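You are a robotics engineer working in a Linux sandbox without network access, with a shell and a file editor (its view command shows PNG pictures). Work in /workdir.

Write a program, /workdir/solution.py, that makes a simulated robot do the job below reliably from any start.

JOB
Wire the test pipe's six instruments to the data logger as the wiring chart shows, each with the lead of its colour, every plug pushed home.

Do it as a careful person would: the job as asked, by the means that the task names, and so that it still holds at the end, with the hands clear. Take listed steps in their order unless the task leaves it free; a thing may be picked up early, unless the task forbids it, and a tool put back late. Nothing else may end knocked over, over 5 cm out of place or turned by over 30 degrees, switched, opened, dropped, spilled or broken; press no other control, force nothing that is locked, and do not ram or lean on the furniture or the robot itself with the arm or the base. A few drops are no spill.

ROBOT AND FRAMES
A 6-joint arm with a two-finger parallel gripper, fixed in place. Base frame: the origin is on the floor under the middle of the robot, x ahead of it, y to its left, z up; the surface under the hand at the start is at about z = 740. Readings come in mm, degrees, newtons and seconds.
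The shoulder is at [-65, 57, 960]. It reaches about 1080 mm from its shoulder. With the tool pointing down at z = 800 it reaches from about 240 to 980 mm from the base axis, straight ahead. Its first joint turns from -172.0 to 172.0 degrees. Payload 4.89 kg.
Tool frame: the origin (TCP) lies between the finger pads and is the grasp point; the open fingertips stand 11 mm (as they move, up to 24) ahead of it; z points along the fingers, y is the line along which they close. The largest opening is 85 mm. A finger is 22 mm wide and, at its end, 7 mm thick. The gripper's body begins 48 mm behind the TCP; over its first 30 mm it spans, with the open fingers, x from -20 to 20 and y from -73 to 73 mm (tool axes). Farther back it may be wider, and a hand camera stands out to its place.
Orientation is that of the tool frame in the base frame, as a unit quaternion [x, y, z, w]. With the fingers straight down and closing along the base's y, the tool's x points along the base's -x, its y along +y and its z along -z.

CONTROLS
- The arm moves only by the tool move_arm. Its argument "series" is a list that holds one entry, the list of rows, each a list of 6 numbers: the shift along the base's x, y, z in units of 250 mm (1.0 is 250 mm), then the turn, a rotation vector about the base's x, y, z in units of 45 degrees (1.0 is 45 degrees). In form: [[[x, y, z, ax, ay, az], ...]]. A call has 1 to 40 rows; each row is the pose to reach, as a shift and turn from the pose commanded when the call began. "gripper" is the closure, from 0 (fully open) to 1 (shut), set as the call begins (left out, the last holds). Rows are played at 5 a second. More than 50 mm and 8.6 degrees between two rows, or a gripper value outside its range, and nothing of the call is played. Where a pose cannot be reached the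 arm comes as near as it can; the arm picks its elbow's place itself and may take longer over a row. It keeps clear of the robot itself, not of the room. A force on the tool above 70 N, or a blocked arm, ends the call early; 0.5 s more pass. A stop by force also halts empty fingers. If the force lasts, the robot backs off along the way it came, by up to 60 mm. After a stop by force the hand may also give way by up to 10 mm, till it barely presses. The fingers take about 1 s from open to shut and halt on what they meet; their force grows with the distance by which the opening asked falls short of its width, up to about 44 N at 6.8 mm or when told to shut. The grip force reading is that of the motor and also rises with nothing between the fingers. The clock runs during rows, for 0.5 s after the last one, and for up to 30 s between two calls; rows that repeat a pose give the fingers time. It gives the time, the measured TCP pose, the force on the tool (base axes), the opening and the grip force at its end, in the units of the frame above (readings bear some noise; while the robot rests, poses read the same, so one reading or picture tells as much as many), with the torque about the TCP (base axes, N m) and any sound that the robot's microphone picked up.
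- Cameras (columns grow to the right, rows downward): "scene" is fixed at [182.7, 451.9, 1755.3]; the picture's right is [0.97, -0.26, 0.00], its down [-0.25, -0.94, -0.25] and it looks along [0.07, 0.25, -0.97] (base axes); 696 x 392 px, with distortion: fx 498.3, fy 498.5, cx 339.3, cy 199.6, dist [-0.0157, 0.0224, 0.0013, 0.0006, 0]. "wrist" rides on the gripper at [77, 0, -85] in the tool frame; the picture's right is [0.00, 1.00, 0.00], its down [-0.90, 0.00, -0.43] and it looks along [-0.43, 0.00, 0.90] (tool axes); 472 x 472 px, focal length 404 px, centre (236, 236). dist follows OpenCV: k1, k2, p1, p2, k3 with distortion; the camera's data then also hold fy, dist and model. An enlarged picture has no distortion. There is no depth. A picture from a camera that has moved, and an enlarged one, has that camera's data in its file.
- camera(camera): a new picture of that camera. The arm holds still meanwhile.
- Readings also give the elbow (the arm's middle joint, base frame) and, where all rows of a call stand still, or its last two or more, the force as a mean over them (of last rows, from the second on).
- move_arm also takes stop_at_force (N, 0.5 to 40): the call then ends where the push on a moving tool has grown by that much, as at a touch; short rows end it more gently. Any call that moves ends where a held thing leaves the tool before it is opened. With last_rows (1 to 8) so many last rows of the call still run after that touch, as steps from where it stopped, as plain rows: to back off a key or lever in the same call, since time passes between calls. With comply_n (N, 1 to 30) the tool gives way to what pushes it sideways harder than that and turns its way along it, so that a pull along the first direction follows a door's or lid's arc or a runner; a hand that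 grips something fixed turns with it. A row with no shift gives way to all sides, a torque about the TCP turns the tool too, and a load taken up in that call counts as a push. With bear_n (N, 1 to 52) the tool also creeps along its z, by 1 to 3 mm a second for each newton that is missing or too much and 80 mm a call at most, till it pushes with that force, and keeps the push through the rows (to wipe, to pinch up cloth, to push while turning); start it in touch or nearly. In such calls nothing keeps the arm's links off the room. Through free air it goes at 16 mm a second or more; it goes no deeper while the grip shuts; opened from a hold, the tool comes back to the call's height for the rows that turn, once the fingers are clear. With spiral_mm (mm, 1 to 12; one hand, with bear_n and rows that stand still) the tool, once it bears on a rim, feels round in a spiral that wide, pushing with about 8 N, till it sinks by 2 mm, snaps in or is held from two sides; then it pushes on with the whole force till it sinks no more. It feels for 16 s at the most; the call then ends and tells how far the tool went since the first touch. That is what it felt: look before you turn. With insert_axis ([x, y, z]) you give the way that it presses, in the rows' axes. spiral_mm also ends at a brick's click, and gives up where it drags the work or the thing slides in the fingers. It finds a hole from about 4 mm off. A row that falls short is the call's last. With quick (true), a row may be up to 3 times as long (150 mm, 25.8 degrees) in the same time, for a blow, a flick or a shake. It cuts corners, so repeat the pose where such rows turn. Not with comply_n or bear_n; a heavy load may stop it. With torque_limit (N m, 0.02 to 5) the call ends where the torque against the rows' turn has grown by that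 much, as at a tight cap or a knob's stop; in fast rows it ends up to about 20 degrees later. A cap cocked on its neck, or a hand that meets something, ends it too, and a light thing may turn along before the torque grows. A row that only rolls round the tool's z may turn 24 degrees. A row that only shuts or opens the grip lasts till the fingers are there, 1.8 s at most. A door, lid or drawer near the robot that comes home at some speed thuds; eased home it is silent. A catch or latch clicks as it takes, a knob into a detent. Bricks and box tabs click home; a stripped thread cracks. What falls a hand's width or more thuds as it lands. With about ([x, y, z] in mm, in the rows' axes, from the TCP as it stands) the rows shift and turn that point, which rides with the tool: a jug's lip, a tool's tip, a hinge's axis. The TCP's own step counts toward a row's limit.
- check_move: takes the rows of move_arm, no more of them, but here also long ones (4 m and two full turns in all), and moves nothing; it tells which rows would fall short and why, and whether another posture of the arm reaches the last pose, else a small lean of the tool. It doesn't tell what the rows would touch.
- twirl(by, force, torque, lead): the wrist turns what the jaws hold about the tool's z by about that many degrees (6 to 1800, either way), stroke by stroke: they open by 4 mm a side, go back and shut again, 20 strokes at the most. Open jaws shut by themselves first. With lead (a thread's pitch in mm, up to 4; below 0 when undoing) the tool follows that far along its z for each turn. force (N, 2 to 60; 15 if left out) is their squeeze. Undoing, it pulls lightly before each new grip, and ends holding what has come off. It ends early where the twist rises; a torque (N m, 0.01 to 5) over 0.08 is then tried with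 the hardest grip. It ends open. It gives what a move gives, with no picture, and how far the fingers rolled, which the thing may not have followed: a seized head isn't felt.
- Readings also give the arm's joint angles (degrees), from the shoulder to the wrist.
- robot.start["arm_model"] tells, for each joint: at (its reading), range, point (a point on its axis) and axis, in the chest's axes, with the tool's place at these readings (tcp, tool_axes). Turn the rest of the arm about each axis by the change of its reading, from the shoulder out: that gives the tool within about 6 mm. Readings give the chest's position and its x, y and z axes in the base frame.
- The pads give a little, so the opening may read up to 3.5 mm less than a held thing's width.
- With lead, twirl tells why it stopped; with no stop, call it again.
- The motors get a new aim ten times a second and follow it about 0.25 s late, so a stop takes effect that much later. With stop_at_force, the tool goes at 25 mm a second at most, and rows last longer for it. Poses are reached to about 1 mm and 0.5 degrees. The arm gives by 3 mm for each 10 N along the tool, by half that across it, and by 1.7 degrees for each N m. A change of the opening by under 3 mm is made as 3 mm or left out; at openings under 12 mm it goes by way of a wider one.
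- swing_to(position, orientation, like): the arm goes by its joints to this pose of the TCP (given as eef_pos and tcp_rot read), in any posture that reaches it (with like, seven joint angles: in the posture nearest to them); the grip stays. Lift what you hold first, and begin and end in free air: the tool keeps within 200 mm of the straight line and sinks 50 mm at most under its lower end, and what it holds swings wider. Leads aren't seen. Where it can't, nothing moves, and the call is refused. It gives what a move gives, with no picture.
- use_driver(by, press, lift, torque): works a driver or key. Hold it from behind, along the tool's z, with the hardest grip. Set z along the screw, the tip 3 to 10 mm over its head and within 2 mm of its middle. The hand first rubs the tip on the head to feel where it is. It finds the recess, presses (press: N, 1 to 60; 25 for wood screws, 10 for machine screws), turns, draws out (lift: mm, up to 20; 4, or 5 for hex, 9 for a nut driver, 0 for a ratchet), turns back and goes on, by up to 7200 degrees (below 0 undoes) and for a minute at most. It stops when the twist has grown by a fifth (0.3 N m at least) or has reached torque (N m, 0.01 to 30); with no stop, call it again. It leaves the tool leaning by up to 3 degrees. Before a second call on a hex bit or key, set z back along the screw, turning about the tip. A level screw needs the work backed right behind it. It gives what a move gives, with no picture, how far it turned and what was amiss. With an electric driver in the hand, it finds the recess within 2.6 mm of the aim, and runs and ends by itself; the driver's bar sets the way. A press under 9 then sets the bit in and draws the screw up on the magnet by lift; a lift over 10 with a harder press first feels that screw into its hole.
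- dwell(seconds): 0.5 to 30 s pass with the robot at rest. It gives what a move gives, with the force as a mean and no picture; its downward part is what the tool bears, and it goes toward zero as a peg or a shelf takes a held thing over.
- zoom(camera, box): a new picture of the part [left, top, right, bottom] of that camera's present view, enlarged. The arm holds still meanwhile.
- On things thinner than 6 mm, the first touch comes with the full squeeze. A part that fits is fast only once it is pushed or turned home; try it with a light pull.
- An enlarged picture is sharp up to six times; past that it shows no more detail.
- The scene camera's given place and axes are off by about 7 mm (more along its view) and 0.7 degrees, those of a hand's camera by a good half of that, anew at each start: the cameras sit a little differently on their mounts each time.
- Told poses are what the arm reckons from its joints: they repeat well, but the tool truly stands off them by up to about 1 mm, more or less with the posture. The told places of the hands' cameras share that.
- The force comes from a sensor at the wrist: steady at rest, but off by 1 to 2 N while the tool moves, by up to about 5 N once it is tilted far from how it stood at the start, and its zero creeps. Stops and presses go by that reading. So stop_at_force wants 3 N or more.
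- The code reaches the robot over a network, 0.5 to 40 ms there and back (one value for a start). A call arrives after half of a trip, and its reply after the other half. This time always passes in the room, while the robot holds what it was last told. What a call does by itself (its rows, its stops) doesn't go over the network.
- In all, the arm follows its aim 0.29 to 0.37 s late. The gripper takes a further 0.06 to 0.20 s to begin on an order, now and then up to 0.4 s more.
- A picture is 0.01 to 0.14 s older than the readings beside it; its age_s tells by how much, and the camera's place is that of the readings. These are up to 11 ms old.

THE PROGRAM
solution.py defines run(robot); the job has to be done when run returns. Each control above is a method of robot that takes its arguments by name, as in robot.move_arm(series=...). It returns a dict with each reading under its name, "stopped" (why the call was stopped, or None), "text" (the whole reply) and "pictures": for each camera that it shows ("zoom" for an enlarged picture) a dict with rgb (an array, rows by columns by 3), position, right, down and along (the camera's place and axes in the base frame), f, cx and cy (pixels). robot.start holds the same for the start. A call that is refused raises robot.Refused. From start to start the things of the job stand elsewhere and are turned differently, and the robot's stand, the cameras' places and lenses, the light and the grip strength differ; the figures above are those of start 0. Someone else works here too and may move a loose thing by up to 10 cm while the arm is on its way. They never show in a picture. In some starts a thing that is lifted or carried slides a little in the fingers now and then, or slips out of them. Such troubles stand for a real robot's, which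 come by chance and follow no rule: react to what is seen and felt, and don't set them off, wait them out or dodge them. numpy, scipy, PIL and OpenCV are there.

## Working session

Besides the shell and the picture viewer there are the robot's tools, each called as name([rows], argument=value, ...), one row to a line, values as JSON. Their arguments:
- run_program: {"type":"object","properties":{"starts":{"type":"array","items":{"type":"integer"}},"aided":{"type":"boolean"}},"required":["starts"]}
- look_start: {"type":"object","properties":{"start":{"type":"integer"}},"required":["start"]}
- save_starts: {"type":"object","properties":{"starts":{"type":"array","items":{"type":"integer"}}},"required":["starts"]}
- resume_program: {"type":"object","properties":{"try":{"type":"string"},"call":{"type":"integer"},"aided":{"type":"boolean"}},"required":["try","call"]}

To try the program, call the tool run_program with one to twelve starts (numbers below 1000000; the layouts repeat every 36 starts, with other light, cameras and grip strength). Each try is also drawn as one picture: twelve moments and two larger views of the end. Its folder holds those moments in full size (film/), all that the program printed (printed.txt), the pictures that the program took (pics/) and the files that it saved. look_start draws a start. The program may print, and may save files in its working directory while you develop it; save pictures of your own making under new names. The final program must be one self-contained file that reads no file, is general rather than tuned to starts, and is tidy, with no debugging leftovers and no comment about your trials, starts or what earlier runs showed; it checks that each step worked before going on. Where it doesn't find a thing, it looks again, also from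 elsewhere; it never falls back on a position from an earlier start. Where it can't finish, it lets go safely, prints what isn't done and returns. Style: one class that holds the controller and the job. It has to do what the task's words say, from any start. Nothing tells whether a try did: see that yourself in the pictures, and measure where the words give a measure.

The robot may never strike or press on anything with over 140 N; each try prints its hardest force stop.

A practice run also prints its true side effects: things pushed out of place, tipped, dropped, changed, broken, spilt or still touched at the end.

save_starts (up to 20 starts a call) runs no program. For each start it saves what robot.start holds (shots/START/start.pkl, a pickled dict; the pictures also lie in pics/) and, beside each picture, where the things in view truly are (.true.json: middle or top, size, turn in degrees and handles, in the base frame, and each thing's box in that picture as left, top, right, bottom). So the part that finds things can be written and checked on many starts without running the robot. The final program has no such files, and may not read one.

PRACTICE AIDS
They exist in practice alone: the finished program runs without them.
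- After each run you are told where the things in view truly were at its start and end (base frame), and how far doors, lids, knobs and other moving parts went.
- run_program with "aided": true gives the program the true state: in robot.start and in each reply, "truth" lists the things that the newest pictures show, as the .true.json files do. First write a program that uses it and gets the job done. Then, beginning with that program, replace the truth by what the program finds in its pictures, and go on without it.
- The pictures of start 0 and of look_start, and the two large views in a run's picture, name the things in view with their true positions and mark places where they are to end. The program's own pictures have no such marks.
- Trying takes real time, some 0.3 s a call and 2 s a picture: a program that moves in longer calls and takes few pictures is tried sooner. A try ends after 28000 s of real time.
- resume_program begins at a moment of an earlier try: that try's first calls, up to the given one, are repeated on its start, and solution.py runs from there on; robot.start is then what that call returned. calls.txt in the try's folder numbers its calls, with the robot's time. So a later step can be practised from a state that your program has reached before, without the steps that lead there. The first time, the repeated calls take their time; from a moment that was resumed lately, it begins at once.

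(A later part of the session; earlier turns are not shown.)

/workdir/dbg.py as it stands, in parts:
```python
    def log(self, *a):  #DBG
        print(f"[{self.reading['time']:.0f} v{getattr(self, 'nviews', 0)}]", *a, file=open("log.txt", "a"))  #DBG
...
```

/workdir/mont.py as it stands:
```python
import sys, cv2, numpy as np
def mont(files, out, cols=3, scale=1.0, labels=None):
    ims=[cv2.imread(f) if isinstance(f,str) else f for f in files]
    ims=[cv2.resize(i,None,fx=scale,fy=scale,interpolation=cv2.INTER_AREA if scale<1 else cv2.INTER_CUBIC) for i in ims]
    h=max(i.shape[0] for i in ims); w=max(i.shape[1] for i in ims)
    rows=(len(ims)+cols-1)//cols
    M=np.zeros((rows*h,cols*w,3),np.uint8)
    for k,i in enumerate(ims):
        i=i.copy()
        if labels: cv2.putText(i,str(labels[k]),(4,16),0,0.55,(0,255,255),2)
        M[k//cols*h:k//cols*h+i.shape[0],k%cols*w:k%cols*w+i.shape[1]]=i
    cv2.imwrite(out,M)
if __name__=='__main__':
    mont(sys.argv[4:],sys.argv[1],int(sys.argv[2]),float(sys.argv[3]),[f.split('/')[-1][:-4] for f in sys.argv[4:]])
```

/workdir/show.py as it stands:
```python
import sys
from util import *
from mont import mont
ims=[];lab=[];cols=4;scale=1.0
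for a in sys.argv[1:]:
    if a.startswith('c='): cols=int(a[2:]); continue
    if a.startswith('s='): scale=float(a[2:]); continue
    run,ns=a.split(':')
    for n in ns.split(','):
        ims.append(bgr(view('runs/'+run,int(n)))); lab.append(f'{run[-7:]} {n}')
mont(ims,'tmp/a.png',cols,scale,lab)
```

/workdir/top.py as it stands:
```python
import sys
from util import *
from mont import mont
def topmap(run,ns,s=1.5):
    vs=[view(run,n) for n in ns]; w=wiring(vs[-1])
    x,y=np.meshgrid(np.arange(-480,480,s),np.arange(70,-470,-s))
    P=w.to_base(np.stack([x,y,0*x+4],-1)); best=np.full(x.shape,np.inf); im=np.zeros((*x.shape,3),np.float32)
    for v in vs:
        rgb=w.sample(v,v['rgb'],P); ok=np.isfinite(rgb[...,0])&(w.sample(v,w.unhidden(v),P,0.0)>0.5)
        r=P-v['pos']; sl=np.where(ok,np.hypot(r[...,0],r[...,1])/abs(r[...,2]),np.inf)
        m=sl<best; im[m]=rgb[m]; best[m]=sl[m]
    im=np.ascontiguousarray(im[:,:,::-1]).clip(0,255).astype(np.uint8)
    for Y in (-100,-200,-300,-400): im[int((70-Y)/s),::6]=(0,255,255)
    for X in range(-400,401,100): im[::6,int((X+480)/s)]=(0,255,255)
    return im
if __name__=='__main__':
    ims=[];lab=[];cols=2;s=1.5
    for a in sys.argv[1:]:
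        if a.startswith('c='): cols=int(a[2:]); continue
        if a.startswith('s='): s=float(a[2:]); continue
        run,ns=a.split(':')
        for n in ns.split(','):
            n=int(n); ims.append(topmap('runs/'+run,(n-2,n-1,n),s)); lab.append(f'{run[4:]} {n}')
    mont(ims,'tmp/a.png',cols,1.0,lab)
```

```bash
cd /workdir && for s in 15 19 34; do echo == $s; grep -E "places|options|draw|SEATED" runs/015_start$s/log.txt | cut -c1-260 | head -42; done | cut -c1-230 | head -70
```

```text
== 15
[40 v12] places r(-287,-45,7|0.98) r(-351,-53,7|0.98) y(-21,-55,32|0.99) y(-74,-90,32|0.98) b(-137,-107,-12|0.99) b(-200,-93,-13|0.98) g(384,-48,23|0.99) g(326,-74,23|0.99) o(90,-106,36|0.98) o(38,-145,36|0.97) w(200,-27,1|0.98) w
[40 v12] draw orange 0.0 [ 166. -271.    2.] -56 90
[61 v13] drawn [  90. -411.   41.] [ 0.4  0.  -0.1] 3.1
[76 v16] places r(-351,-53,8|0.98) r(-288,-45,7|0.98) y(-21,-55,32|0.99) y(-75,-91,32|0.97) b(-138,-107,-12|0.99) b(-200,-94,-13|0.98) g(325,-74,23|0.99) g(384,-48,23|0.99) o(135,-241,-1|0.99) o(60,-242,-4|0.99) w(264,-26,1|0.98) 
[76 v16] draw blue 0.0 [-209. -273.    2.] 73 -191
[97 v17] drawn [-191. -411.   41.] [-0.1 -0.3 -1. ] 3.7
[112 v20] places r(-288,-45,7|0.98) r(-351,-53,7|0.98) y(-75,-91,32|0.99) y(-21,-55,32|0.99) b(-229,-245,-4|0.98) b(-146,-240,-1|0.98) g(384,-49,23|0.99) g(326,-74,23|0.98) o(60,-242,-4|0.98) o(135,-241,-1|0.98) w(264,-27,1|0.97) 
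[112 v20] draw yellow 0.09 [  32. -232.    2.] -71 -25
[134 v21] drawn [ -25. -411.   41.] [ 0.8  0.6 -1.1] 3.1
[149 v24] places r(-287,-45,7|0.98) r(-351,-53,8|0.98) y(22,-234,3|0.99) y(-69,-246,6|0.98) b(-145,-241,-3|0.99) b(-229,-245,-4|0.98) g(384,-49,23|0.98) g(326,-74,23|0.98) o(135,-241,-0|0.99) o(60,-242,-5|0.99) w(264,-26,2|0.97) w
[149 v24] draw green 0.0 [ 425. -224.    2.] -70 320
[172 v25] drawn [ 328. -376.   41.] [ 0.8 -0.2 -0.4] 3.7
[186 v28] places r(-288,-45,7|0.98) r(-351,-53,8|0.98) y(22,-235,2|1.00) y(-68,-246,5|0.98) b(-145,-241,-3|0.99) b(-229,-245,-3|0.98) g(394,-208,-11|0.98) g(316,-209,-15|0.98) o(60,-241,-5|0.99) o(135,-240,-1|0.97) w(200,-27,0|0.9
[186 v28] draw red 0.0 [-296. -226.    2.] -87 -306
[209 v29] drawn [-306. -411.   41.] [ 0.8 -1.2 -0.8] 3.1
[224 v32] places r(-350,-242,0|0.98) r(-269,-238,-0|0.97) y(22,-234,2|0.99) y(-69,-247,5|0.98) b(-146,-240,-2|0.99) b(-229,-245,-4|0.98) g(394,-208,-11|0.98) g(316,-209,-15|0.98) o(60,-242,-5|0.99) o(135,-240,-1|0.99) w(200,-27,1|
[224 v32] draw white 0.0 [ 236. -204.    2.] -88 205
[247 v33] drawn [ 197. -375.   41.] [ 1.2 -0.4  0.1] 3.1
[261 v36] places r(-350,-242,-0|0.98) r(-269,-237,-0|0.98) y(22,-234,3|0.99) y(-69,-246,5|0.98) b(-146,-240,-2|0.99) b(-229,-245,-4|0.98) g(394,-208,-11|0.98) g(316,-209,-15|0.98) o(135,-240,2|0.98) o(60,-242,-5|0.98) w(162,-205,-
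[261 v36] options y(22,-234,3|0.99)>-60:4.10 o(60,-242,-5|0.98)>60:4.10 r(-350,-242,-0|0.98)>-300:4.14 b(-229,-245,-4|0.98)>-180:4.16 w(268,-211,-13|0.97)>300:4.17 g(394,-208,-11|0.98)>180:4.19 w(162,-205,-5|0.98)>100:4.22 o(135,-
[302 v39] SEATED yellow port 2 False
[319 v43] places r(-269,-237,-1|0.98) r(-350,-242,1|0.98) y(-162,-187,76|0.98) b(-145,-241,-3|0.99) b(-229,-245,-4|0.98) g(394,-208,-11|0.98) g(316,-208,-15|0.97) o(60,-241,-4|0.99) o(135,-240,-1|0.98) w(163,-205,-5|0.98) w(268,-2
[319 v43] options y(-162,-187,76|0.98)>-240:0.01 o(60,-241,-4|0.99)>60:4.10 w(268,-210,-13|0.97)>300:4.17 g(394,-208,-11|0.98)>180:4.19 w(163,-205,-5|0.98)>100:4.22 r(-350,-242,1|0.98)>-300:4.44 b(-229,-245,-4|0.98)>-180:4.46 o(13
[359 v46] SEATED yellow inlet temperature False
[375 v50] places r(-269,-238,-1|0.98) r(-350,-242,1|0.98) b(-145,-241,-3|0.99) b(-229,-245,-3|0.98) g(394,-208,-11|0.98) g(316,-209,-15|0.98) o(134,-240,0|0.98) o(60,-242,-5|0.98) w(162,-205,-4|0.97) w(268,-211,-13|0.97) {}
[375 v50] options o(60,-242,-5|0.98)>60:4.10 r(-350,-242,1|0.98)>-300:4.14 b(-229,-245,-3|0.98)>-180:4.17 w(268,-211,-13|0.97)>300:4.17 g(394,-208,-11|0.98)>180:4.19 w(162,-205,-4|0.97)>100:4.22 o(134,-240,0|0.98)>240:4.53 r(-269,
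[415 v53] SEATED orange port 5 False
[432 v57] places r(-269,-238,-1|0.99) r(-349,-242,1|0.98) b(-145,-241,-3|0.99) b(-229,-245,-3|0.99) g(394,-208,-11|0.98) g(316,-209,-15|0.98) o(133,-208,-78|0.99) w(268,-211,-13|0.98) w(162,-205,-5|0.95) {'orange': 0}
[432 v57] options o(133,-208,-78|0.99)>240:0.01 r(-349,-242,1|0.98)>-300:4.14 b(-229,-245,-3|0.99)>-180:4.17 w(268,-211,-13|0.98)>300:4.18 g(394,-208,-11|0.98)>180:4.19 r(-269,-238,-1|0.99)>-100:4.74 b(-145,-241,-3|0.99)>20:4.75 g
[471 v60] SEATED orange outlet pressure False
[487 v64] places r(-269,-238,-0|0.98) r(-350,-242,1|0.98) b(-145,-241,-3|0.99) b(-229,-245,-4|0.98) g(394,-208,-11|0.98) g(316,-209,-15|0.98) w(162,-205,-5|0.98) w(268,-211,-13|0.97) {}
[487 v64] options r(-350,-242,1|0.98)>-300:4.14 b(-229,-245,-4|0.98)>-180:4.17 w(268,-211,-13|0.97)>300:4.18 g(394,-208,-11|0.98)>180:4.19 w(162,-205,-5|0.98)>100:4.22 r(-269,-238,-0|0.98)>-100:4.74 b(-145,-241,-3|0.99)>20:4.75 g(
[525 v67] SEATED red inlet pressure False
[541 v71] places r(-199,-182,-82|0.98) b(-146,-240,-1|0.98) b(-229,-244,-4|0.98) g(394,-208,-11|0.98) g(316,-209,-15|0.98) w(162,-205,-5|0.98) w(268,-211,-13|0.97) {'red': 0}
[541 v71] options r(-199,-182,-82|0.98)>-100:0.01 b(-229,-244,-4|0.98)>-180:4.16 w(268,-211,-13|0.97)>300:4.17 g(394,-208,-11|0.98)>180:4.19 w(162,-205,-5|0.98)>100:4.22 b(-146,-240,-1|0.98)>20:4.75 g(316,-209,-15|0.98)>-20:4.81
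[579 v74] SEATED red port 1 False
[595 v78] places b(-146,-240,-3|0.99) b(-230,-245,-4|0.98) g(394,-208,-11|0.98) g(316,-209,-15|0.98) w(163,-205,-5|0.97) w(268,-211,-13|0.97) {}
[595 v78] options b(-230,-245,-4|0.98)>-180:4.16 w(268,-211,-13|0.97)>300:4.17 g(394,-208,-11|0.98)>180:4.19 w(163,-205,-5|0.97)>100:4.22 b(-146,-240,-3|0.99)>20:4.75 g(316,-209,-15|0.98)>-20:4.82
[635 v81] SEATED blue reference meter False
[651 v85] places b(-77,-197,-86|0.98) g(394,-208,-11|0.98) g(316,-209,-15|0.98) w(162,-205,-5|0.97) w(268,-211,-13|0.96) {'blue': 0}
[651 v85] options b(-77,-197,-86|0.98)>20:0.01 w(268,-211,-13|0.96)>300:4.17 g(394,-208,-11|0.98)>180:4.19 w(162,-205,-5|0.97)>100:4.22 g(316,-209,-15|0.98)>-20:4.82
[691 v88] SEATED blue port 4 False
== 19
[46 v12] places r(-352,-81,6|0.98) r(-288,-75,5|0.98) y(-85,-53,-27|0.97) y(-31,-89,-28|0.95) b(-146,-75,8|0.99) b(-207,-87,12|0.98) g(374,-66,28|0.98) g(317,-95,27|0.98) o(110,-51,29|0.98) o(61,-92,33|0.97) w(227,-37,-15|0.94) w(
[46 v12] draw red 0.0 [-302. -256.    2.] -85 -310
[69 v13] drawn [-310. -411.   41.] [0.2 0.4 0.3] 2.8
[83 v16] places r(-360,-240,2|0.98) r(-259,-241,-6|0.98) y(-85,-53,-27|0.98) y(-30,-89,-28|0.95) b(-146,-74,8|0.99) b(-207,-87,11|0.98) g(374,-66,27|0.98) g(317,-95,28|0.98) o(61,-92,33|0.99) o(110,-51,29|0.99) w(227,-37,-16|0.95)
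[83 v16] draw green 0.0 [ 429. -237.    2.] -66 320
[107 v17] drawn [ 320. -411.   41.] [0.2 0.  0.4] 2.8
[122 v20] places r(-258,-241,-6|0.98) r(-360,-241,3|0.98) y(-31,-89,-28|0.97) y(-85,-53,-27|0.97) b(-146,-75,8|0.99) b(-207,-87,12|0.98) g(390,-244,-15|0.98) g(308,-242,-14|0.96) o(61,-92,33|0.98) o(110,-52,29|0.98) w(227,-37,-15|
[122 v20] draw orange 0.0 [ 188. -217.    2.] -43 90
[146 v21] drawn [  90. -411.   41.] [ 0.5 -0.4 -0.2] 3.2
[163 v24] places r(-360,-241,2|0.98) r(-258,-241,-6|0.97) y(-85,-53,-27|0.98) y(-31,-89,-28|0.97) b(-145,-75,9|0.98) b(-207,-87,12|0.98) g(389,-244,-14|0.98) g(308,-242,-14|0.97) o(65,-239,-7|0.99) o(145,-247,-4|0.99) w(227,-37,-1
[163 v24] draw white 0.0 [ 172. -211.    2.] 83 196
[188 v25] drawn [ 196. -411.   41.] [-0.1 -0.6  0.8] 2.8
[204 v28] places r(-259,-241,-5|0.98) r(-361,-241,3|0.98) y(-31,-90,-28|0.96) y(-85,-53,-28|0.95) b(-146,-74,9|0.99) b(-207,-87,11|0.98) g(390,-244,-14|0.98) g(308,-242,-14|0.97) o(64,-239,-4|0.98) o(149,-279,-14|0.95) w(159,-239,
[204 v28] draw blue 0.0 [-136. -253.    2.] -75 -189
[226 v29] drawn [-189. -411.   41.] [ 0.3 -0.5 -0.9] 2.8
[242 v32] places r(-259,-241,-5|0.98) r(-360,-240,2|0.98) y(-51,-147,-16|0.99) y(-105,-137,-13|0.98) b(-213,-242,-9|0.98) b(-150,-245,9|0.98) g(389,-244,-15|0.98) g(308,-242,-14|0.97) o(65,-239,-6|0.99) o(150,-278,-13|0.96) w(157,
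[242 v32] draw yellow 0.01 [-122. -315.    2.] 87 -85
[262 v33] drawn [ -85. -411.   41.] [0.  0.2 0.1] 2.0
[277 v36] places r(-259,-241,-6|0.98) r(-361,-241,3|0.98) y(-110,-237,3|0.98) y(-43,-247,-0|0.98) b(-210,-252,-3|0.98) b(-122,-325,8|0.97) g(389,-244,-15|0.98) g(308,-242,-13|0.97) o(65,-239,-6|0.98) o(149,-279,-14|0.95) w(159,-23
[277 v36] options r(-361,-241,3|0.98)>-300:4.17 w(159,-239,4|0.96)>100:4.31 g(389,-244,-15|0.98)>180:4.36 o(65,-239,-6|0.98)>60:4.38 w(232,-239,3|0.95)>300:4.38 o(149,-279,-14|0.95)>240:4.64 r(-259,-241,-6|0.98)>-100:4.79 g(308,-2
[319 v39] SEATED red inlet pressure False
[336 v43] places r(-196,-205,-89|0.98) y(-44,-247,1|0.99) y(-111,-237,4|0.98) b(-211,-251,-2|0.98) b(-124,-325,8|0.96) g(390,-244,-15|0.98) g(308,-242,-13|0.96) o(65,-239,-5|0.99) o(149,-279,-13|0.94) w(157,-238,-2|0.95) w(233,-23
[336 v43] options r(-196,-205,-89|0.98)>-100:1.00 w(157,-238,-2|0.95)>100:4.25 g(390,-244,-15|0.98)>180:4.36 o(65,-239,-5|0.99)>60:4.37 w(233,-239,2|0.94)>300:4.38 o(149,-279,-13|0.94)>240:4.51 g(308,-242,-13|0.96)>-20:4.81 y(-44,
[374 v46] SEATED red port 1 False
[390 v50] places y(-43,-247,1|0.99) y(-110,-237,4|0.99) b(-209,-254,-1|0.99) b(-122,-325,7|0.96) g(390,-244,-15|0.98) g(308,-242,-14|0.97) o(65,-239,-6|0.99) o(150,-279,-14|0.96) w(159,-239,4|0.97) w(233,-239,1|0.96) {}
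[390 v50] options w(159,-239,4|0.97)>100:4.26 g(390,-244,-15|0.98)>180:4.36 o(65,-239,-6|0.99)>60:4.38 w(233,-239,1|0.96)>300:4.38 o(150,-279,-14|0.96)>240:4.64 g(308,-242,-14|0.97)>-20:4.81 y(-43,-247,1|0.99)>-60:4.99 y(-110,-237
```

```bash
cd /workdir && for s in 15 19 34 20 27 17; do echo == $s; grep -E "SEATED|tug |draw " runs/015_start$s/log.txt | cut -c1-60 | head -22 | tr '\n' ';' | sed 's/SEATED//g; s/False//g; s/  */ /g'; echo; done; python top.py 015_start15:92,99,116,123 s=1.4
```

```text
== 15
[40 v12] draw orange 0.0 [ 166. -271. 2.] -56 90;[76 v16] draw blue 0.0 [-209. -273. 2.] 73 -191;[112 v20] draw yellow 0.09 [ 32. -232. 2.] -71 -25;[149 v24] draw green 0.0 [ 425. -224. 2.] -70 320;[186 v28] draw red 0.0 [-296. -226. 2.] -87 -306;[224 v32] draw white 0.0 [ 236. -204. 2.] -88 205;[302 v39] yellow port 2 ;[359 v46] yellow inlet temperature ;[415 v53] orange port 5 ;[471 v60] orange outlet pressure ;[525 v67] red inlet pressure ;[579 v74] red port 1 ;[635 v81] blue reference meter ;[691 v88] blue port 4 ;[748 v95] white outlet temperature ;[799 v102] white port 6 ;[857 v109] green test meter ;[933 v123] tug green 3.34 6 [ 266. -130. 6.] -79 60 [-33.;[968 v129] tug green 2.34 6 [ 267. -129. 6.] -74 60 [-24.;[997 v135] tug green 2.66 6 [ 267. -129. 6.] -75 60 [-26.;[1018 v139] tug green 2.99 6 [ 267. -129. 6.] -77 60 [-30;[1051 v145] tug green 3.16 6 [ 269. -128. 6.] -72 40 [-55;
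== 19
[46 v12] draw red 0.0 [-302. -256. 2.] -85 -310;[83 v16] draw green 0.0 [ 429. -237. 2.] -66 320;[122 v20] draw orange 0.0 [ 188. -217. 2.] -43 90;[163 v24] draw white 0.0 [ 172. -211. 2.] 83 196;[204 v28] draw blue 0.0 [-136. -253. 2.] -75 -189;[242 v32] draw yellow 0.01 [-122. -315. 2.] 87 -85;[319 v39] red inlet pressure ;[374 v46] red port 1 ;[428 v53] white port 6 ;[486 v60] white outlet temperature ;[540 v67] orange port 5 ;[592 v74] orange outlet pressure ;[654 v81] green test meter ;[735 v95] tug green 0.88 12 [ 220. -148. 5.] -79 40 [-64.;[828 v110] tug green 3.1 12 [ 210. -153. 5.] -82 40 [-68.;[928 v123] yellow port 2 ;[955 v129] tug yellow 0.55 7 [-127. -130. 6.] 11 40 [ 56.;[1023 v137] yellow inlet temperature True;[1080 v144] blue reference meter ;[1141 v151] blue port 4 ;[1189 v160] tug green 3.01 6 [ 241. -154. 6.] -86 60 [-45;[1223 v166] tug green 2.61 12 [ 206. -156. 5.] -83 60 [-4;
== 34
[41 v12] draw blue 0.0 [-222. -295. 2.] 45 -173;[78 v16] draw white 0.52 [ 94. -239. 2.] -56 180;[115 v20] draw orange 0.0 [ 106. -278. 2.] -81 90;[150 v24] draw yellow 0.04 [ 30. -240. 2.] -60 -25;[187 v28] draw red 0.08 [-242. -230. 2.] -76 -279;[227 v32] draw green 0.0 [ 374. -228. 2.] -86 320;[304 v39] orange port 5 ;[356 v46] orange outlet pressure ;[410 v53] red inlet pressure ;[465 v60] red port 1 ;[523 v67] blue reference meter ;[578 v74] blue port 4 ;[635 v81] white port 6 ;[688 v88] white outlet temperature ;[746 v95] green test meter ;[771 v101] tug green 7.94 6 [ 235. -127. 6.] -57 20 [-62.;[839 v111] tug green 2.21 26 [ 151. -115. 2.] -60 -60 [-4;[938 v127] tug green 9.28 7 [ 93. -119. 6.] 34 -40 [ -10;[998 v134] yellow port 2 ;[1055 v141] yellow inlet temperature True;[1109 v155] tug green 15.68 6 [ 94. -116. 6.] 46 -60 [-2;[1168 v169] tug green 19.06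 6 [ 97. -115. 6.] 51 -20 [ 5;
== 20
[42 v12] draw white 0.0 [ 118. -273. 2.] 64 163;[80 v16] draw blue 0.0 [-256. -267. 2.] 59 -187;[119 v20] draw green 0.0 [ 381. -247. 2.] -71 320;[158 v24] draw red 0.0 [-257. -221. 2.] -85 -289;[196 v28] draw yellow 0.0 [ -26. -297. 2.] -84 -60;[233 v32] draw orange 0.02 [ 12. -314. 2.] 83 52;[308 v39] red inlet pressure ;[365 v46] red port 1 ;[424 v53] blue reference meter ;[476 v60] blue port 4 ;[533 v67] white port 6 ;[588 v74] white outlet temperature ;[648 v81] green test meter ;[730 v95] tug green 1.27 22 [ 137. -143. 2.] 86 0 [-48. ;[766 v101] tug green 2.29 24 [ 128. -138. 2.] -84 0 [-48.;[798 v107] tug green 3.02 22 [ 140. -136. 2.] 86 0 [-72. ;[827 v111] tug green 2.98 6 [ 235. -145. 6.] 89 20 [-96. ;[903 v119] green port 3 ;[961 v126] orange port 5 ;[1012 v133] orange outlet pressure ;[1030 v137] draw yellow 0.0 [ 142. -287. 2.] -65 105;[1104 v144] yellow port 2 ;
== 27
[42 v12] draw orange 0.08 [ -19. -219. 2.] -72 -40;[82 v16] draw green 0.49 [ 277. -207. 2.] 17 320;[120 v20] draw yellow 0.21 [ -22. -310. 2.] -80 72;[193 v27] red inlet pressure ;[249 v34] red port 1 ;[311 v41] orange outlet pressure True;[518 v63] orange port 5 ;[576 v70] yellow port 2 ;[632 v77] yellow inlet temperature ;[723 v93] green test meter ;[781 v100] green port 3 True;[869 v116] blue reference meter ;[928 v123] blue port 4 ;[985 v130] white port 6 ;[1011 v136] tug white 2.25 19 [ 159. -107. 3.] -78 40 [30;[1235 v167] white outlet temperature ;
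== 17
[44 v12] draw blue 0.0 [ -42. -323. 2.] -76 -140;[80 v16] draw red 0.0 [-376. -277. 2.] 53 -320;[120 v20] draw orange 0.0 [ 31. -281. 2.] 72 68;[156 v24] draw white 0.0 [ 265. -277. 2.] -70 205;[192 v28] draw green 0.0 [ 423. -168. 2.] -56 320;[310 v44] orange port 5 ;[335 v50] tug orange 0.31 6 [ 128. -210. 6.] -79 0 [-47. ;[404 v58] orange outlet pressure ;[458 v65] red inlet pressure ;[512 v72] red port 1 ;[574 v79] green test meter ;[636 v86] green port 3 ;[694 v93] white port 6 ;[748 v100] white outlet temperature ;[797 v107] yellow port 2 ;[824 v113] tug yellow 0.57 8 [-107. -95. 7.] -12 20 [ 11;[854 v119] tug yellow 0.6 13 [-112. -125. 6.] -4 0 [ -6.;[886 v124] tug yellow 0.29 6 [-123. -158. 6.] 7 0 [ 6. -;[954 v132] yellow inlet temperature True;[969 v136] draw blue 0.0 [ -53. -294. 2.] -21 -109;[1040 v143] blue reference meter ;[1095 v150] blue port 4 ;
```

View /workdir/tmp/a.png

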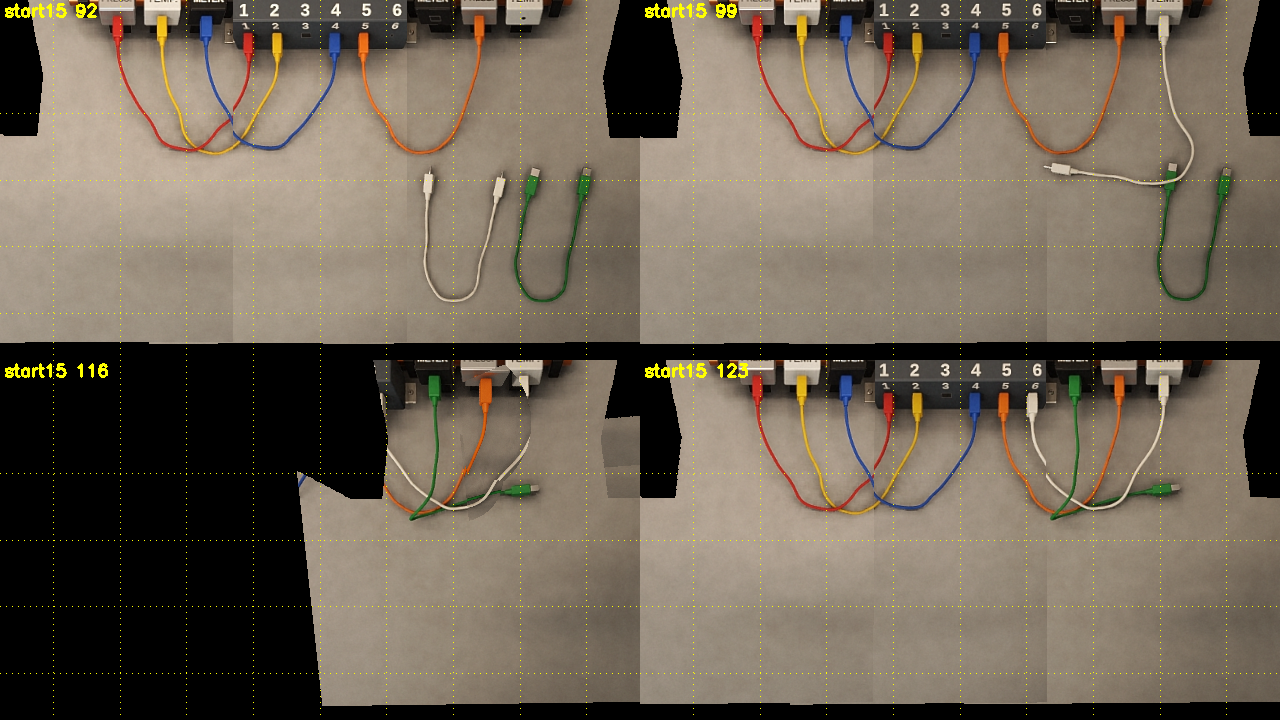

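```bash
cd /workdir && cat > t_mate.py <<'E'
import re,glob,sys
SX={"inlet pressure":-300,"inlet temperature":-240,"reference meter":-180,"port 1":-100,"port 2":-60,"port 3":-20,"port 4":20,"port 5":60,"port 6":100,"test meter":180,"outlet pressure":240,"outlet temperature":300}
PAIR={'r':(-300,-100),'y':(-240,-60),'b':(-180,20),'g':(-20,180),'o':(60,240),'w':(100,300)}
rows=[]
for d in sorted(sum([glob.glob(f'runs/{a}*') for a in sys.argv[1:]],[])):
    L=open(d+'/log.txt').read().split('\n'); last=None; pend=None; opt=None; done=set()
    for l in L:
        if '] places' in l:
            P=[(m[0],int(m[1]),int(m[2]),int(m[3])) for m in re.findall(r'(\w)\((-?\d+),(-?\d+),(-?\d+)\|',l)]
            if pend:
                c,pl,mate,sx=pend; after=[p for p in P if p[0]==c]
                rows.append((d[5:],c,pl,mate,sx,after[0][1:] if after else None,''.join(sorted(done)))); pend=None
            last=P
        if '] options' in l:
            m=re.search(r'options (\w)\((-?\d+),(-?\d+),(-?\d+)\|',l); opt=(m[1],int(m[2]),int(m[3]),int(m[4])) if m else None
        m=re.search(r'SEATED (\w+) (.*) (True|False)',l)
        if m:
            c=m[1][0]; mine=[p for p in last if p[0]==c]
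            if len(mine)==2:
                mate=max(mine,key=lambda p:abs(p[1]-opt[1])+abs(p[2]-opt[2]))
                pend=(c,opt[1:],mate[1:],SX[m[2]])
            else: done.add(c)
out=[]
for r,c,pl,mate,sx,after,done in rows:
    sg=1 if sx==PAIR[c][1] else -1   # +1: right socket
    out.append(((sx-mate[0])*sg,mate[1],r,c,'R' if sg>0 else 'L',(pl[0]-mate[0])*sg,None if after is None else ((after[0]-sx)*sg,after[1],after[2]*sg),done))
for o in sorted(out): print(o[0],o[1],o[2][2:].replace('_start',':'),o[3],o[4],o[5],o[6],sep=' ')
E
python t_mate.py 013_ 015_ | awk '{printf "%s%s", $0, (NR%2? " || ":"\n")}'
```

```text
-134 -201 5:15 g R 80 (120, -125, -84) || -128 -242 5:19 g R 82 (110, -135, -83)
-118 -242 5:27 g R 46 (14, -153, 35) || -116 -243 5:34 g R 89 (87, -114, -69)
-112 -243 5:20 g R 81 (89, -143, -90) || -111 -243 5:17 g R 88 (114, -199, -65)
-110 -244 5:4 g R 101 (84, -142, -107) || -100 -218 5:27 y R 56 (-44, -129, 38)
-97 -239 5:16 g R 78 (143, -259, -80) || -92 -244 5:10 g R 78 (-77, -157, 68)
-71 -238 5:14 g R 88 (-84, -91, 38) || -55 -267 5:20 y R 151 (-59, -244, 103)
-55 -260 5:16 y R 54 (-45, -249, 109) || -54 -238 5:1 g R 80 (-87, -101, 43)
-49 -242 5:13 g R 101 (-98, -133, 59) || -32 -155 5:27 w L -105 (42, -158, -116)
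-16 -186 5:19 b L -47 (30, -182, -135) || -4 -237 5:4 r L 75 (-97, -131, 60)
2 -240 5:14 r L 89 (-102, -151, 67) || 2 -235 5:34 y R 88 (-93, -161, 63)
4 -242 5:14 b L 76 (-100, -157, 71) || 7 -221 5:27 b L -69 (0, -218, -164)
9 -246 5:15 y R 91 (-102, -187, 76) || 13 -184 3:27 y L -156 (-19, -187, 171)
14 -238 5:10 r L 79 (-99, -168, 75) || 17 -241 5:1 r L 88 (-100, -181, 79)
20 -237 5:17 r L 75 (-97, -175, 79) || 22 -243 5:1 b L 101 (-100, -191, 84)
24 -242 5:10 b L 78 (-99, -184, 82) || 25 -82 5:17 y R 60 (-37, -48, -14)
26 -247 5:10 o L 89 (-102, -192, 74) || 26 -244 5:20 b L 74 (-107, -157, 70)
26 -242 5:1 o L 80 (-98, -196, 79) || 31 -239 5:13 y R 88 (-102, -191, 74)
31 -238 5:15 r L 81 (-101, -182, 82) || 32 -248 5:20 o L 65 (-122, -163, 58)
34 -240 5:15 b L 84 (-103, -197, 86) || 41 -241 5:19 r L 102 (-104, -205, 89)
47 -242 5:14 o L 91 (-103, -208, 82) || 48 -239 5:17 o L 101 (-102, -204, 79)
49 -238 5:4 b L 117 (-109, -185, 82) || 49 -237 5:19 y R 65 (-72, -89, 6)
49 -235 5:34 r L 79 (-106, -180, 81) || 51 -217 5:27 r L 60 (-97, -195, 89)
55 -244 5:34 b L 88 (-100, -202, 87) || 55 -239 5:20 r L 81 (-110, -202, 89)
56 -241 3:7 b L 61 (-107, -189, 83) || 56 -237 5:16 r L 75 (-109, -180, 81)
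57 -238 5:13 r L 76 (-107, -200, 89) || 62 -200 5:34 o L 62 (-110, -154, 60)
63 -243 5:13 b L 84 (-74, -206, 90) || 66 -241 5:16 b L 92 (-113, -209, 91)
69 -226 5:19 o L 64 (-112, -192, 76) || 74 -240 5:15 o L 74 (-73, -208, 78)
78 -212 5:4 y R 127 (-147, -174, 61) || 87 -244 5:14 y R 99 (-116, -223, 87)
88 -242 5:17 b L 84 (-125, -204, 89) || 104 -278 3:11 b L 86 (-102, -258, 111)
106 -241 5:13 w L 94 (-108, -214, 89) || 107 -243 5:20 w L 81 (-133, -213, 88)
114 -245 5:34 w L -38 (-146, -179, 74) || 119 -208 5:17 w L 61 (-137, -188, 75)
132 -239 5:16 w L 88 (-148, -217, 88) || 133 -239 5:19 w L 74 (-148, -236, 83)
137 -205 5:15 w R 105 (-148, -183, 80) || 138 -209 3:4 w R 52 (-154, -186, 81)
143 -241 5:4 w L 81 (-156, -215, 86) || 144 -161 3:27 g L 141 (-144, -161, 97)
150 -241 5:10 w L 87 (-161, -220, 91) || 152 -199 3:11 w R 75 (-159, -177, 79)
155 -239 3:5 w L 88 (-161, -214, 86) || 166 -238 3:12 w R 57 (-171, -209, 93)
167 -219 3:6 w R 80 (-172, -199, 85) || 168 -242 5:14 w R 84 (-173, -215, 95)
171 -243 3:7 w R 77 (-179, -218, 96) || 174 -193 3:8 w R 92 (-176, -174, 80)
179 -242 3:2 r R 88 (-185, -220, 91) || 183 -277 3:27 w L 67 (-170, -215, 69)
184 -207 3:27 b R 61 (-197, -189, 76) || 191 -196 3:5 b R 76 (-192, -177, 76)
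192 -241 5:1 w R 103 (-188, -213, 96) || 196 -248 5:16 o L 117 (-201, -269, 96)
197 -237 3:6 o R 80 (-221, -174, 71) || 198 -243 3:5 o R 89 (-197, -226, 102)
200 -246 3:2 o R 100 (-199, -240, 93) || 201 -242 3:5 r R 89 (-194, -227, 94)
204 -247 3:11 o R 62 (-194, -216, 88) || 206 -248 3:12 y L 76 (-208, -220, 100)
210 -245 3:12 o R 90 (-205, -222, 103) || 210 -240 3:7 o R 85 (-207, -218, 100)
210 -195 3:27 r R 60 (-209, -174, 64) || 215 -242 3:8 o R 89 (-212, -220, 88)
216 -242 3:11 r R 70 (-211, -219, 99) || 219 -240 3:2 w R 112 (-209, -214, 101)
220 -242 5:1 y L 99 (-209, -218, 102) || 222 -248 5:10 y L 91 (-211, -222, 104)
224 -243 3:7 r R 75 (-217, -226, 84) || 224 -242 3:7 y L 91 (-213, -219, 101)
224 -239 3:8 y L 81 (-211, -223, 104) || 225 -243 5:13 o R 65 (-211, -213, 100)
226 -282 3:4 y L 122 (-202, -239, 104) || 228 -236 3:5 y L 89 (-215, -222, 86)
231 -245 5:4 o R 84 (-217, -218, 103) || 233 -245 3:34 b R 75 (-218, -218, 97)
237 -309 5:27 o R 99 (-232, -292, 124) || 237 -246 3:4 o R 91 (-216, -228, 90)
238 -249 3:6 b R 100 (-221, -226, 100) || 244 -293 3:2 b R 114 (-233, -300, 127)
244 -241 3:12 r R 78 (-223, -227, 98) || 245 -241 3:8 r R 75 (-223, -232, 77)
245 -232 3:12 b R 62 (-229, -219, 78) || 245 -228 3:8 b R 87 (-224, -208, 95)
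252 -248 3:2 y L 89 (-209, -237, 108) || 257 -253 3:4 b R 124 (-218, -225, 102)
262 -246 3:11 y L 68 (-220, -208, 100) || 262 -242 3:6 r R 83 (-209, -255, 104)
264 -220 3:34 y L 106 (-216, -199, 91) || 278 -243 3:4 r R 80 (-230, -215, 100)
330 -288 3:27 o R 52 (-278, -228, 100) || 350 -192 3:8 g L 77 (-267, -224, 93)
352 -242 3:12 g L 79 (-239, -249, 101) || 358 -211 3:6 y L 134 (-216, -183, 88)
374 -239 3:5 g L 69 (-235, -202, 95) || 387 -197 3:6 g L 100 (-239, -175, 89)
392 -241 3:7 g L 93 (-246, -263, 117) || 403 -244 3:34 g L 86 (-255, -219, 100)
406 -244 3:4 g L 81 (-253, -251, 108) || 409 -245 3:2 g L 93 (-247, -262, 112)
410 -198 3:11 g L 87 (-268, -217, 96) || 
```

```bash
cd /workdir && grep -vE "places|options|call:" runs/015_start15/log.txt | awk '/v109/,/v140/' | cut -c1-150 | head -40; echo; grep -vE "places|options|call:" runs/015_start19/log.txt | awk '/v81/,/v112/' | cut -c1-150 | head -24; python show.py 015_start15:113,114,127,128 015_start19:86,87,96,111 c=4 s=0.75
```

```text
[848 v109] held [ 0.33 -0.32  0.01] [-0.  -0.   0.4] 0.88
[848 v109] held [ 0.98 -0.36 -0.93] [-0.  -2.2  0.4] 0.87
[853 v109] enter (0, 0) 5.5 [-0.   0.5] [ 0.7 -3.8  1.4]
[855 v109] push 2 0.9 [-0.1  0.7] [ 1.6 -9.2  1.2] snap
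[857 v109] push 5 0.8 [-0.1  0.8] [  1.9 -18.    3.6] None
[857 v109] SEATED green test meter False
[863 v110] seat test meter [ 0.08  0.01 -0.01] 0.98
[881 v115] inspect green [ 300.3 -123.7    8. ] [ 5.2 -0.2 -0.3] 0.82 0.81
[888 v115] grasp [ 296.6 -124.5   26.7] 0.02 [ 0.2 -1.1  0.4] [ 0.1 -1.2  0.5] 12.9 28.9
[888 v115] TROUBLE the fingers did not shut on what they were meant to
[910 v120] inspect green [ 300.5 -124.3    7.3] [ 5.8 -1.4  0.1] 0.82 0.82
[917 v120] grasp [ 297.8 -124.4   26.2] 0.42 [-0.3 -0.4 -0.1] [-0.2 -0.3 -0.1] 13.3 28.6
[917 v120] TROUBLE the fingers did not shut on what they were meant to
[933 v123] tug green 3.34 6 [ 266. -130.    6.] -79 60 [-33. -97.   0.]
[945 v124] TROUBLE the fingers met something on the way down
[968 v129] inspect green [ 301.8 -122.6    7.7] [ 6.8 -0.2  0.1] 0.82 0.81
[968 v129] blocked 0.8155040941759945
[968 v129] tug green 2.34 6 [ 267. -129.    6.] -74 60 [-24. -99.   0.]
[976 v130] TROUBLE the fingers met something on the way down
[997 v135] inspect green [ 302.3 -122.3    7.5] [ 7.6 -0.4 -0. ] 0.84 0.87
[997 v135] blocked 0.8150000000000001
[997 v135] tug green 2.66 6 [ 267. -129.    6.] -75 60 [-26. -99.   0.]
[1005 v136] TROUBLE the fingers met something on the way down
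[1018 v139] tug green 2.99 6 [ 267. -129.    6.] -77 60 [-30. -97.   0.]
[1030 v140] TROUBLE the fingers met something on the way down

[646 v81] held [ 0.87 -0.3   0.02] [-0.  -0.   0.3] 0.9
[646 v81] held [ 1.47 -0.35 -1.14] [-0.  -3.9  0.3] 0.88
[651 v81] enter (0, 0) 4.6 [-0.   0.1] [-0.4 -6.5  1.7]
[653 v81] push 2 0.5 [0.  0.1] [ 1.5 -9.5  1.9] snap
[654 v81] push 5 -0.0 [0.  0.2] [  0.9 -16.7   3.2] None
[654 v81] SEATED green test meter False
[660 v82] seat test meter [0.46 0.07 0.01] 1.0
[680 v87] inspect green [ 290.8 -133.7    8.3] [ 6.4 -0.8 -1.2] 0.85 0.85
[687 v87] grasp [ 286.4 -134.6   28.8] 0.02 [-0.5 -0.8  0.7] [-0.6 -0.8  0.9] 13.2 43.0
[687 v87] TROUBLE the fingers did not shut on what they were meant to
[712 v92] inspect green [ 290.5 -135.1    8.7] [ 6.  -0.9 -0.7] 0.9 0.82
[719 v92] grasp [ 286.6 -135.3   29.4] 0.42 [ 0.  -0.7  0.5] [ 0.  -0.7  0.7] 13.2 42.7
[719 v92] TROUBLE the fingers did not shut on what they were meant to
[735 v95] tug green 0.88 12 [ 220. -148.    5.] -79 40 [-64. -80.   0.]
[748 v96] grasp [ 219.5 -145.9   25.1] 0.4 [ 0.3 -0.4  0.7] [ 0.2 -0.2  0.6] 3.2 43.0
[750 v96] tugged [3.3 0.2 0.6] 3.2
[774 v102] inspect green [ 280.9 -139.     8.5] [ 7.5 -1.  -1.1] 0.88 0.87
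[781 v102] grasp [ 274.3 -140.1   28. ] 0.04 [-0.2 -0.9  0.4] [-0.1 -0.7  0.6] 12.8 42.5
[781 v102] TROUBLE the fingers did not shut on what they were meant to
[806 v107] inspect green [ 281.1 -139.1    8.4] [ 7.5 -0.8 -1. ] 0.86 0.87
[813 v107] grasp [ 273.6 -139.9   27.9] 0.44 [-0.3 -1.2  0.2] [-0.4 -1.1  0.3] 13.2 43.2
[813 v107] TROUBLE the fingers did not shut on what they were meant to
[828 v110] tug green 3.1 12 [ 210. -153.    5.] -82 40 [-68. -76.   0.]
[842 v111] grasp [ 209.2 -152.2   25.1] 2.19 [-0.1 -0.5  0.9] [ 0.2 -0.4  0.6] 3.2 42.5
```

View /workdir/tmp/a.png

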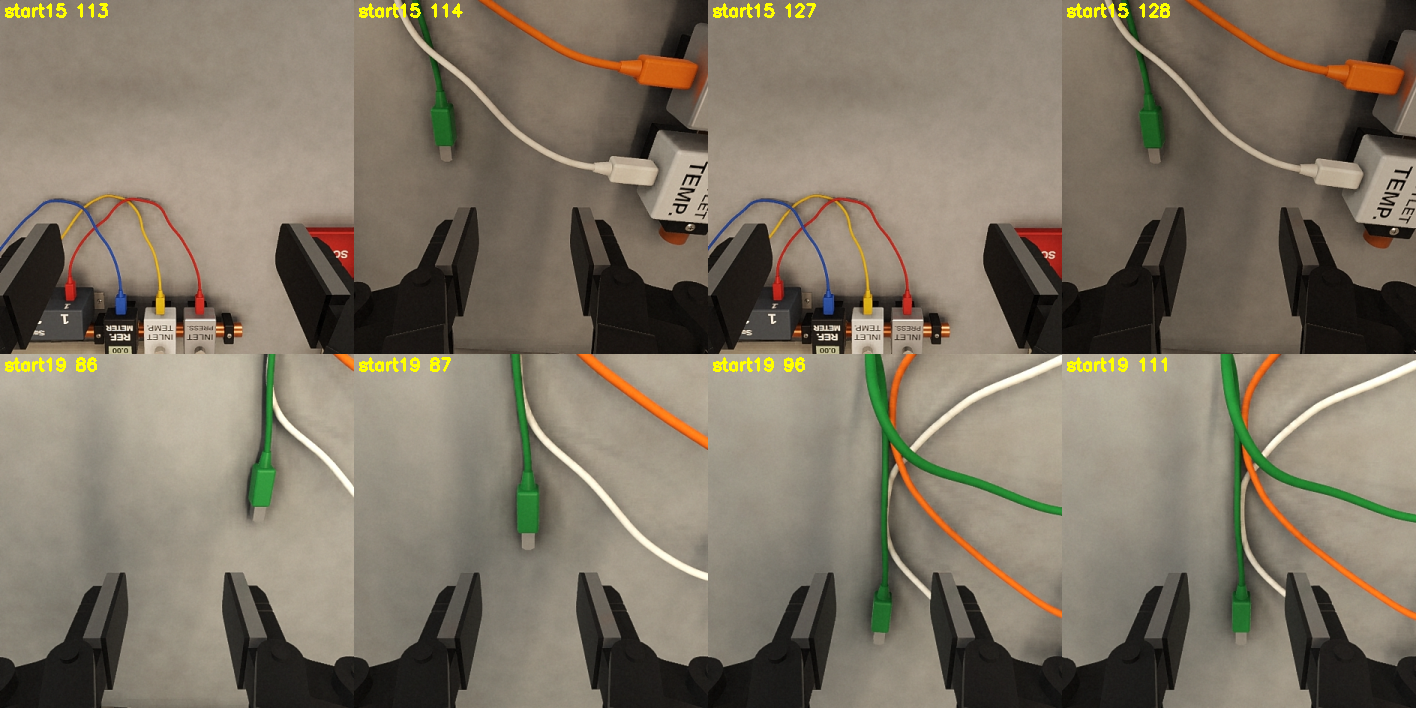

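```bash
cd /workdir && grep -vE "places|options" runs/015_start16/log.txt | grep -B7 -A1 "SEATED green" | cut -c1-120; grep -vE "places|options" runs/015_start16/log.txt | tail -27 | cut -c1-120 | grep -v "seat [io]"; echo; grep -vE "places|options" runs/015_start15/log.txt | awk '/v256/,/v265\] REPUSH/' | cut -c1-120|head -30; python show.py 015_start16:119,124,127 015_start15:259,265,302 015_start17:85,163 c=4 s=0.75
```

```text
[466 v62] inspect green [ 354.1 -243.8    6.3] [85.6 -0.2  2.5] 0.78 0.79
[473 v62] grasp [ 353.8 -247.6   27.2] 0.02 [ 0.  -1.3  1.5] [ 0.2 -1.1  1.6] 15.1 32.9
[490 v63] held [ 0.84 -0.69  0.01] [-0.  -0.   0.4] 0.89
[490 v63] held [ 1.41 -0.72 -0.85] [-0.  -2.2  0.4] 0.88
[495 v63] enter (0, 0) 5.4 [-0.2  0.1] [ 1.4 -4.   1.7]
[497 v63] push 2 0.4 [-0.2  0.3] [  1.8 -10.2   3. ] snap
[498 v63] push 5 0.0 [-0.2  0.3] [  1.5 -19.    5.4] None
[498 v63] SEATED green test meter False
[504 v64] seat test meter [ 0.13 -0.22 -0.01] 0.98
[525 v69] inspect green [ 323.2 -258.2    6.1] [11.3  0.3  0.3] 0.99 0.99
[532 v69] grasp [ 318.6 -258.7   26.5] 0.02 [ 1.  -0.7  1.4] [ 1.  -0.3  1.2] 14.8 32.9
[555 v70] held [-0.34 -0.75 -0.01] [-0.  -0.   0.4] 0.9
[555 v70] held [ 0.47 -0.79 -1.16] [-0.  -2.7  0.4] 0.89
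[560 v70] enter (0, 0) 4.7 [-0.2  0.5] [ 0.8 -5.4  3.9]
[562 v70] push 2 3.0 [-0.5  0.5] [  1.6 -16.8   4.7] None
[563 v70] push 5 -0.5 [-0.3  0.4] [  2.4 -14.7   3.6] snap
[563 v70] SEATED green port 3 False
[569 v71] seat port 3 [ 1.24 -1.89 -0.01] 1.0
[909 v116] seat reference meter [ 0.19 -0.26  0.  ] 1.0
[912 v117] seat port 1 [-0.84  0.04 -0.01] 1.0
[914 v118] seat port 2 [-0.19  0.04  0.  ] 1.0
[916 v119] seat port 3 [2.32 0.09 0.01] 1.0
[916 v119] REPUSH port 3
[922 v119] grasp [-20.4 -21.3  56. ] 0.0 [ 0.6 -0.2  2.6] [-0.6  0.7  2.1] 15.1 32.9
[924 v119] push 2 0.3 [-0.6  0.2] [ 1.1 -9.3  2.1] None
[925 v119] push 5 -0.6 [-0.7  0.3] [  1.7 -14.4   3.7] None
[927 v119] push 8 -0.7 [-0.8  0.5] [  2.5 -25.6   5.7] None
[928 v119] push 11 -0.8 [-0.9  0.6] [  3.4 -33.1   6.7] None
[934 v120] seat port 3 [-0.47  0.17  0.02] 0.98
[936 v121] seat port 4 [-0.86 -0.48  0.01] 1.0
[939 v122] seat port 5 [-0.77 -0.14 -0.01] 1.0
[941 v123] seat port 6 [-0.61  0.08  0.02] 0.9
[944 v124] seat test meter [ 1.55 -0.78  0.02] 0.98
[944 v124] REPUSH test meter
[949 v124] grasp [179.1  -4.6  69. ] 0.0 [ 0.5 -1.1  0.9] [ 1.1 -1.3  0.9] 15.1 33.0
[950 v124] push 2 0.7 [-0.8  0.2] [ 1.8 -9.6  1.8] None
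[952 v124] push 5 0.1 [-0.8  0.4] [  1.4 -17.5   3.2] None
[953 v124] push 8 0.0 [-0.9  0.5] [  3.1 -26.8   5.4] None
[954 v124] push 11 -0.1 [-0.8  0.6] [  3.7 -34.7   6.6] None
[960 v125] seat test meter [0.14 0.06 0.01] 0.98
[973 v127] END []
```

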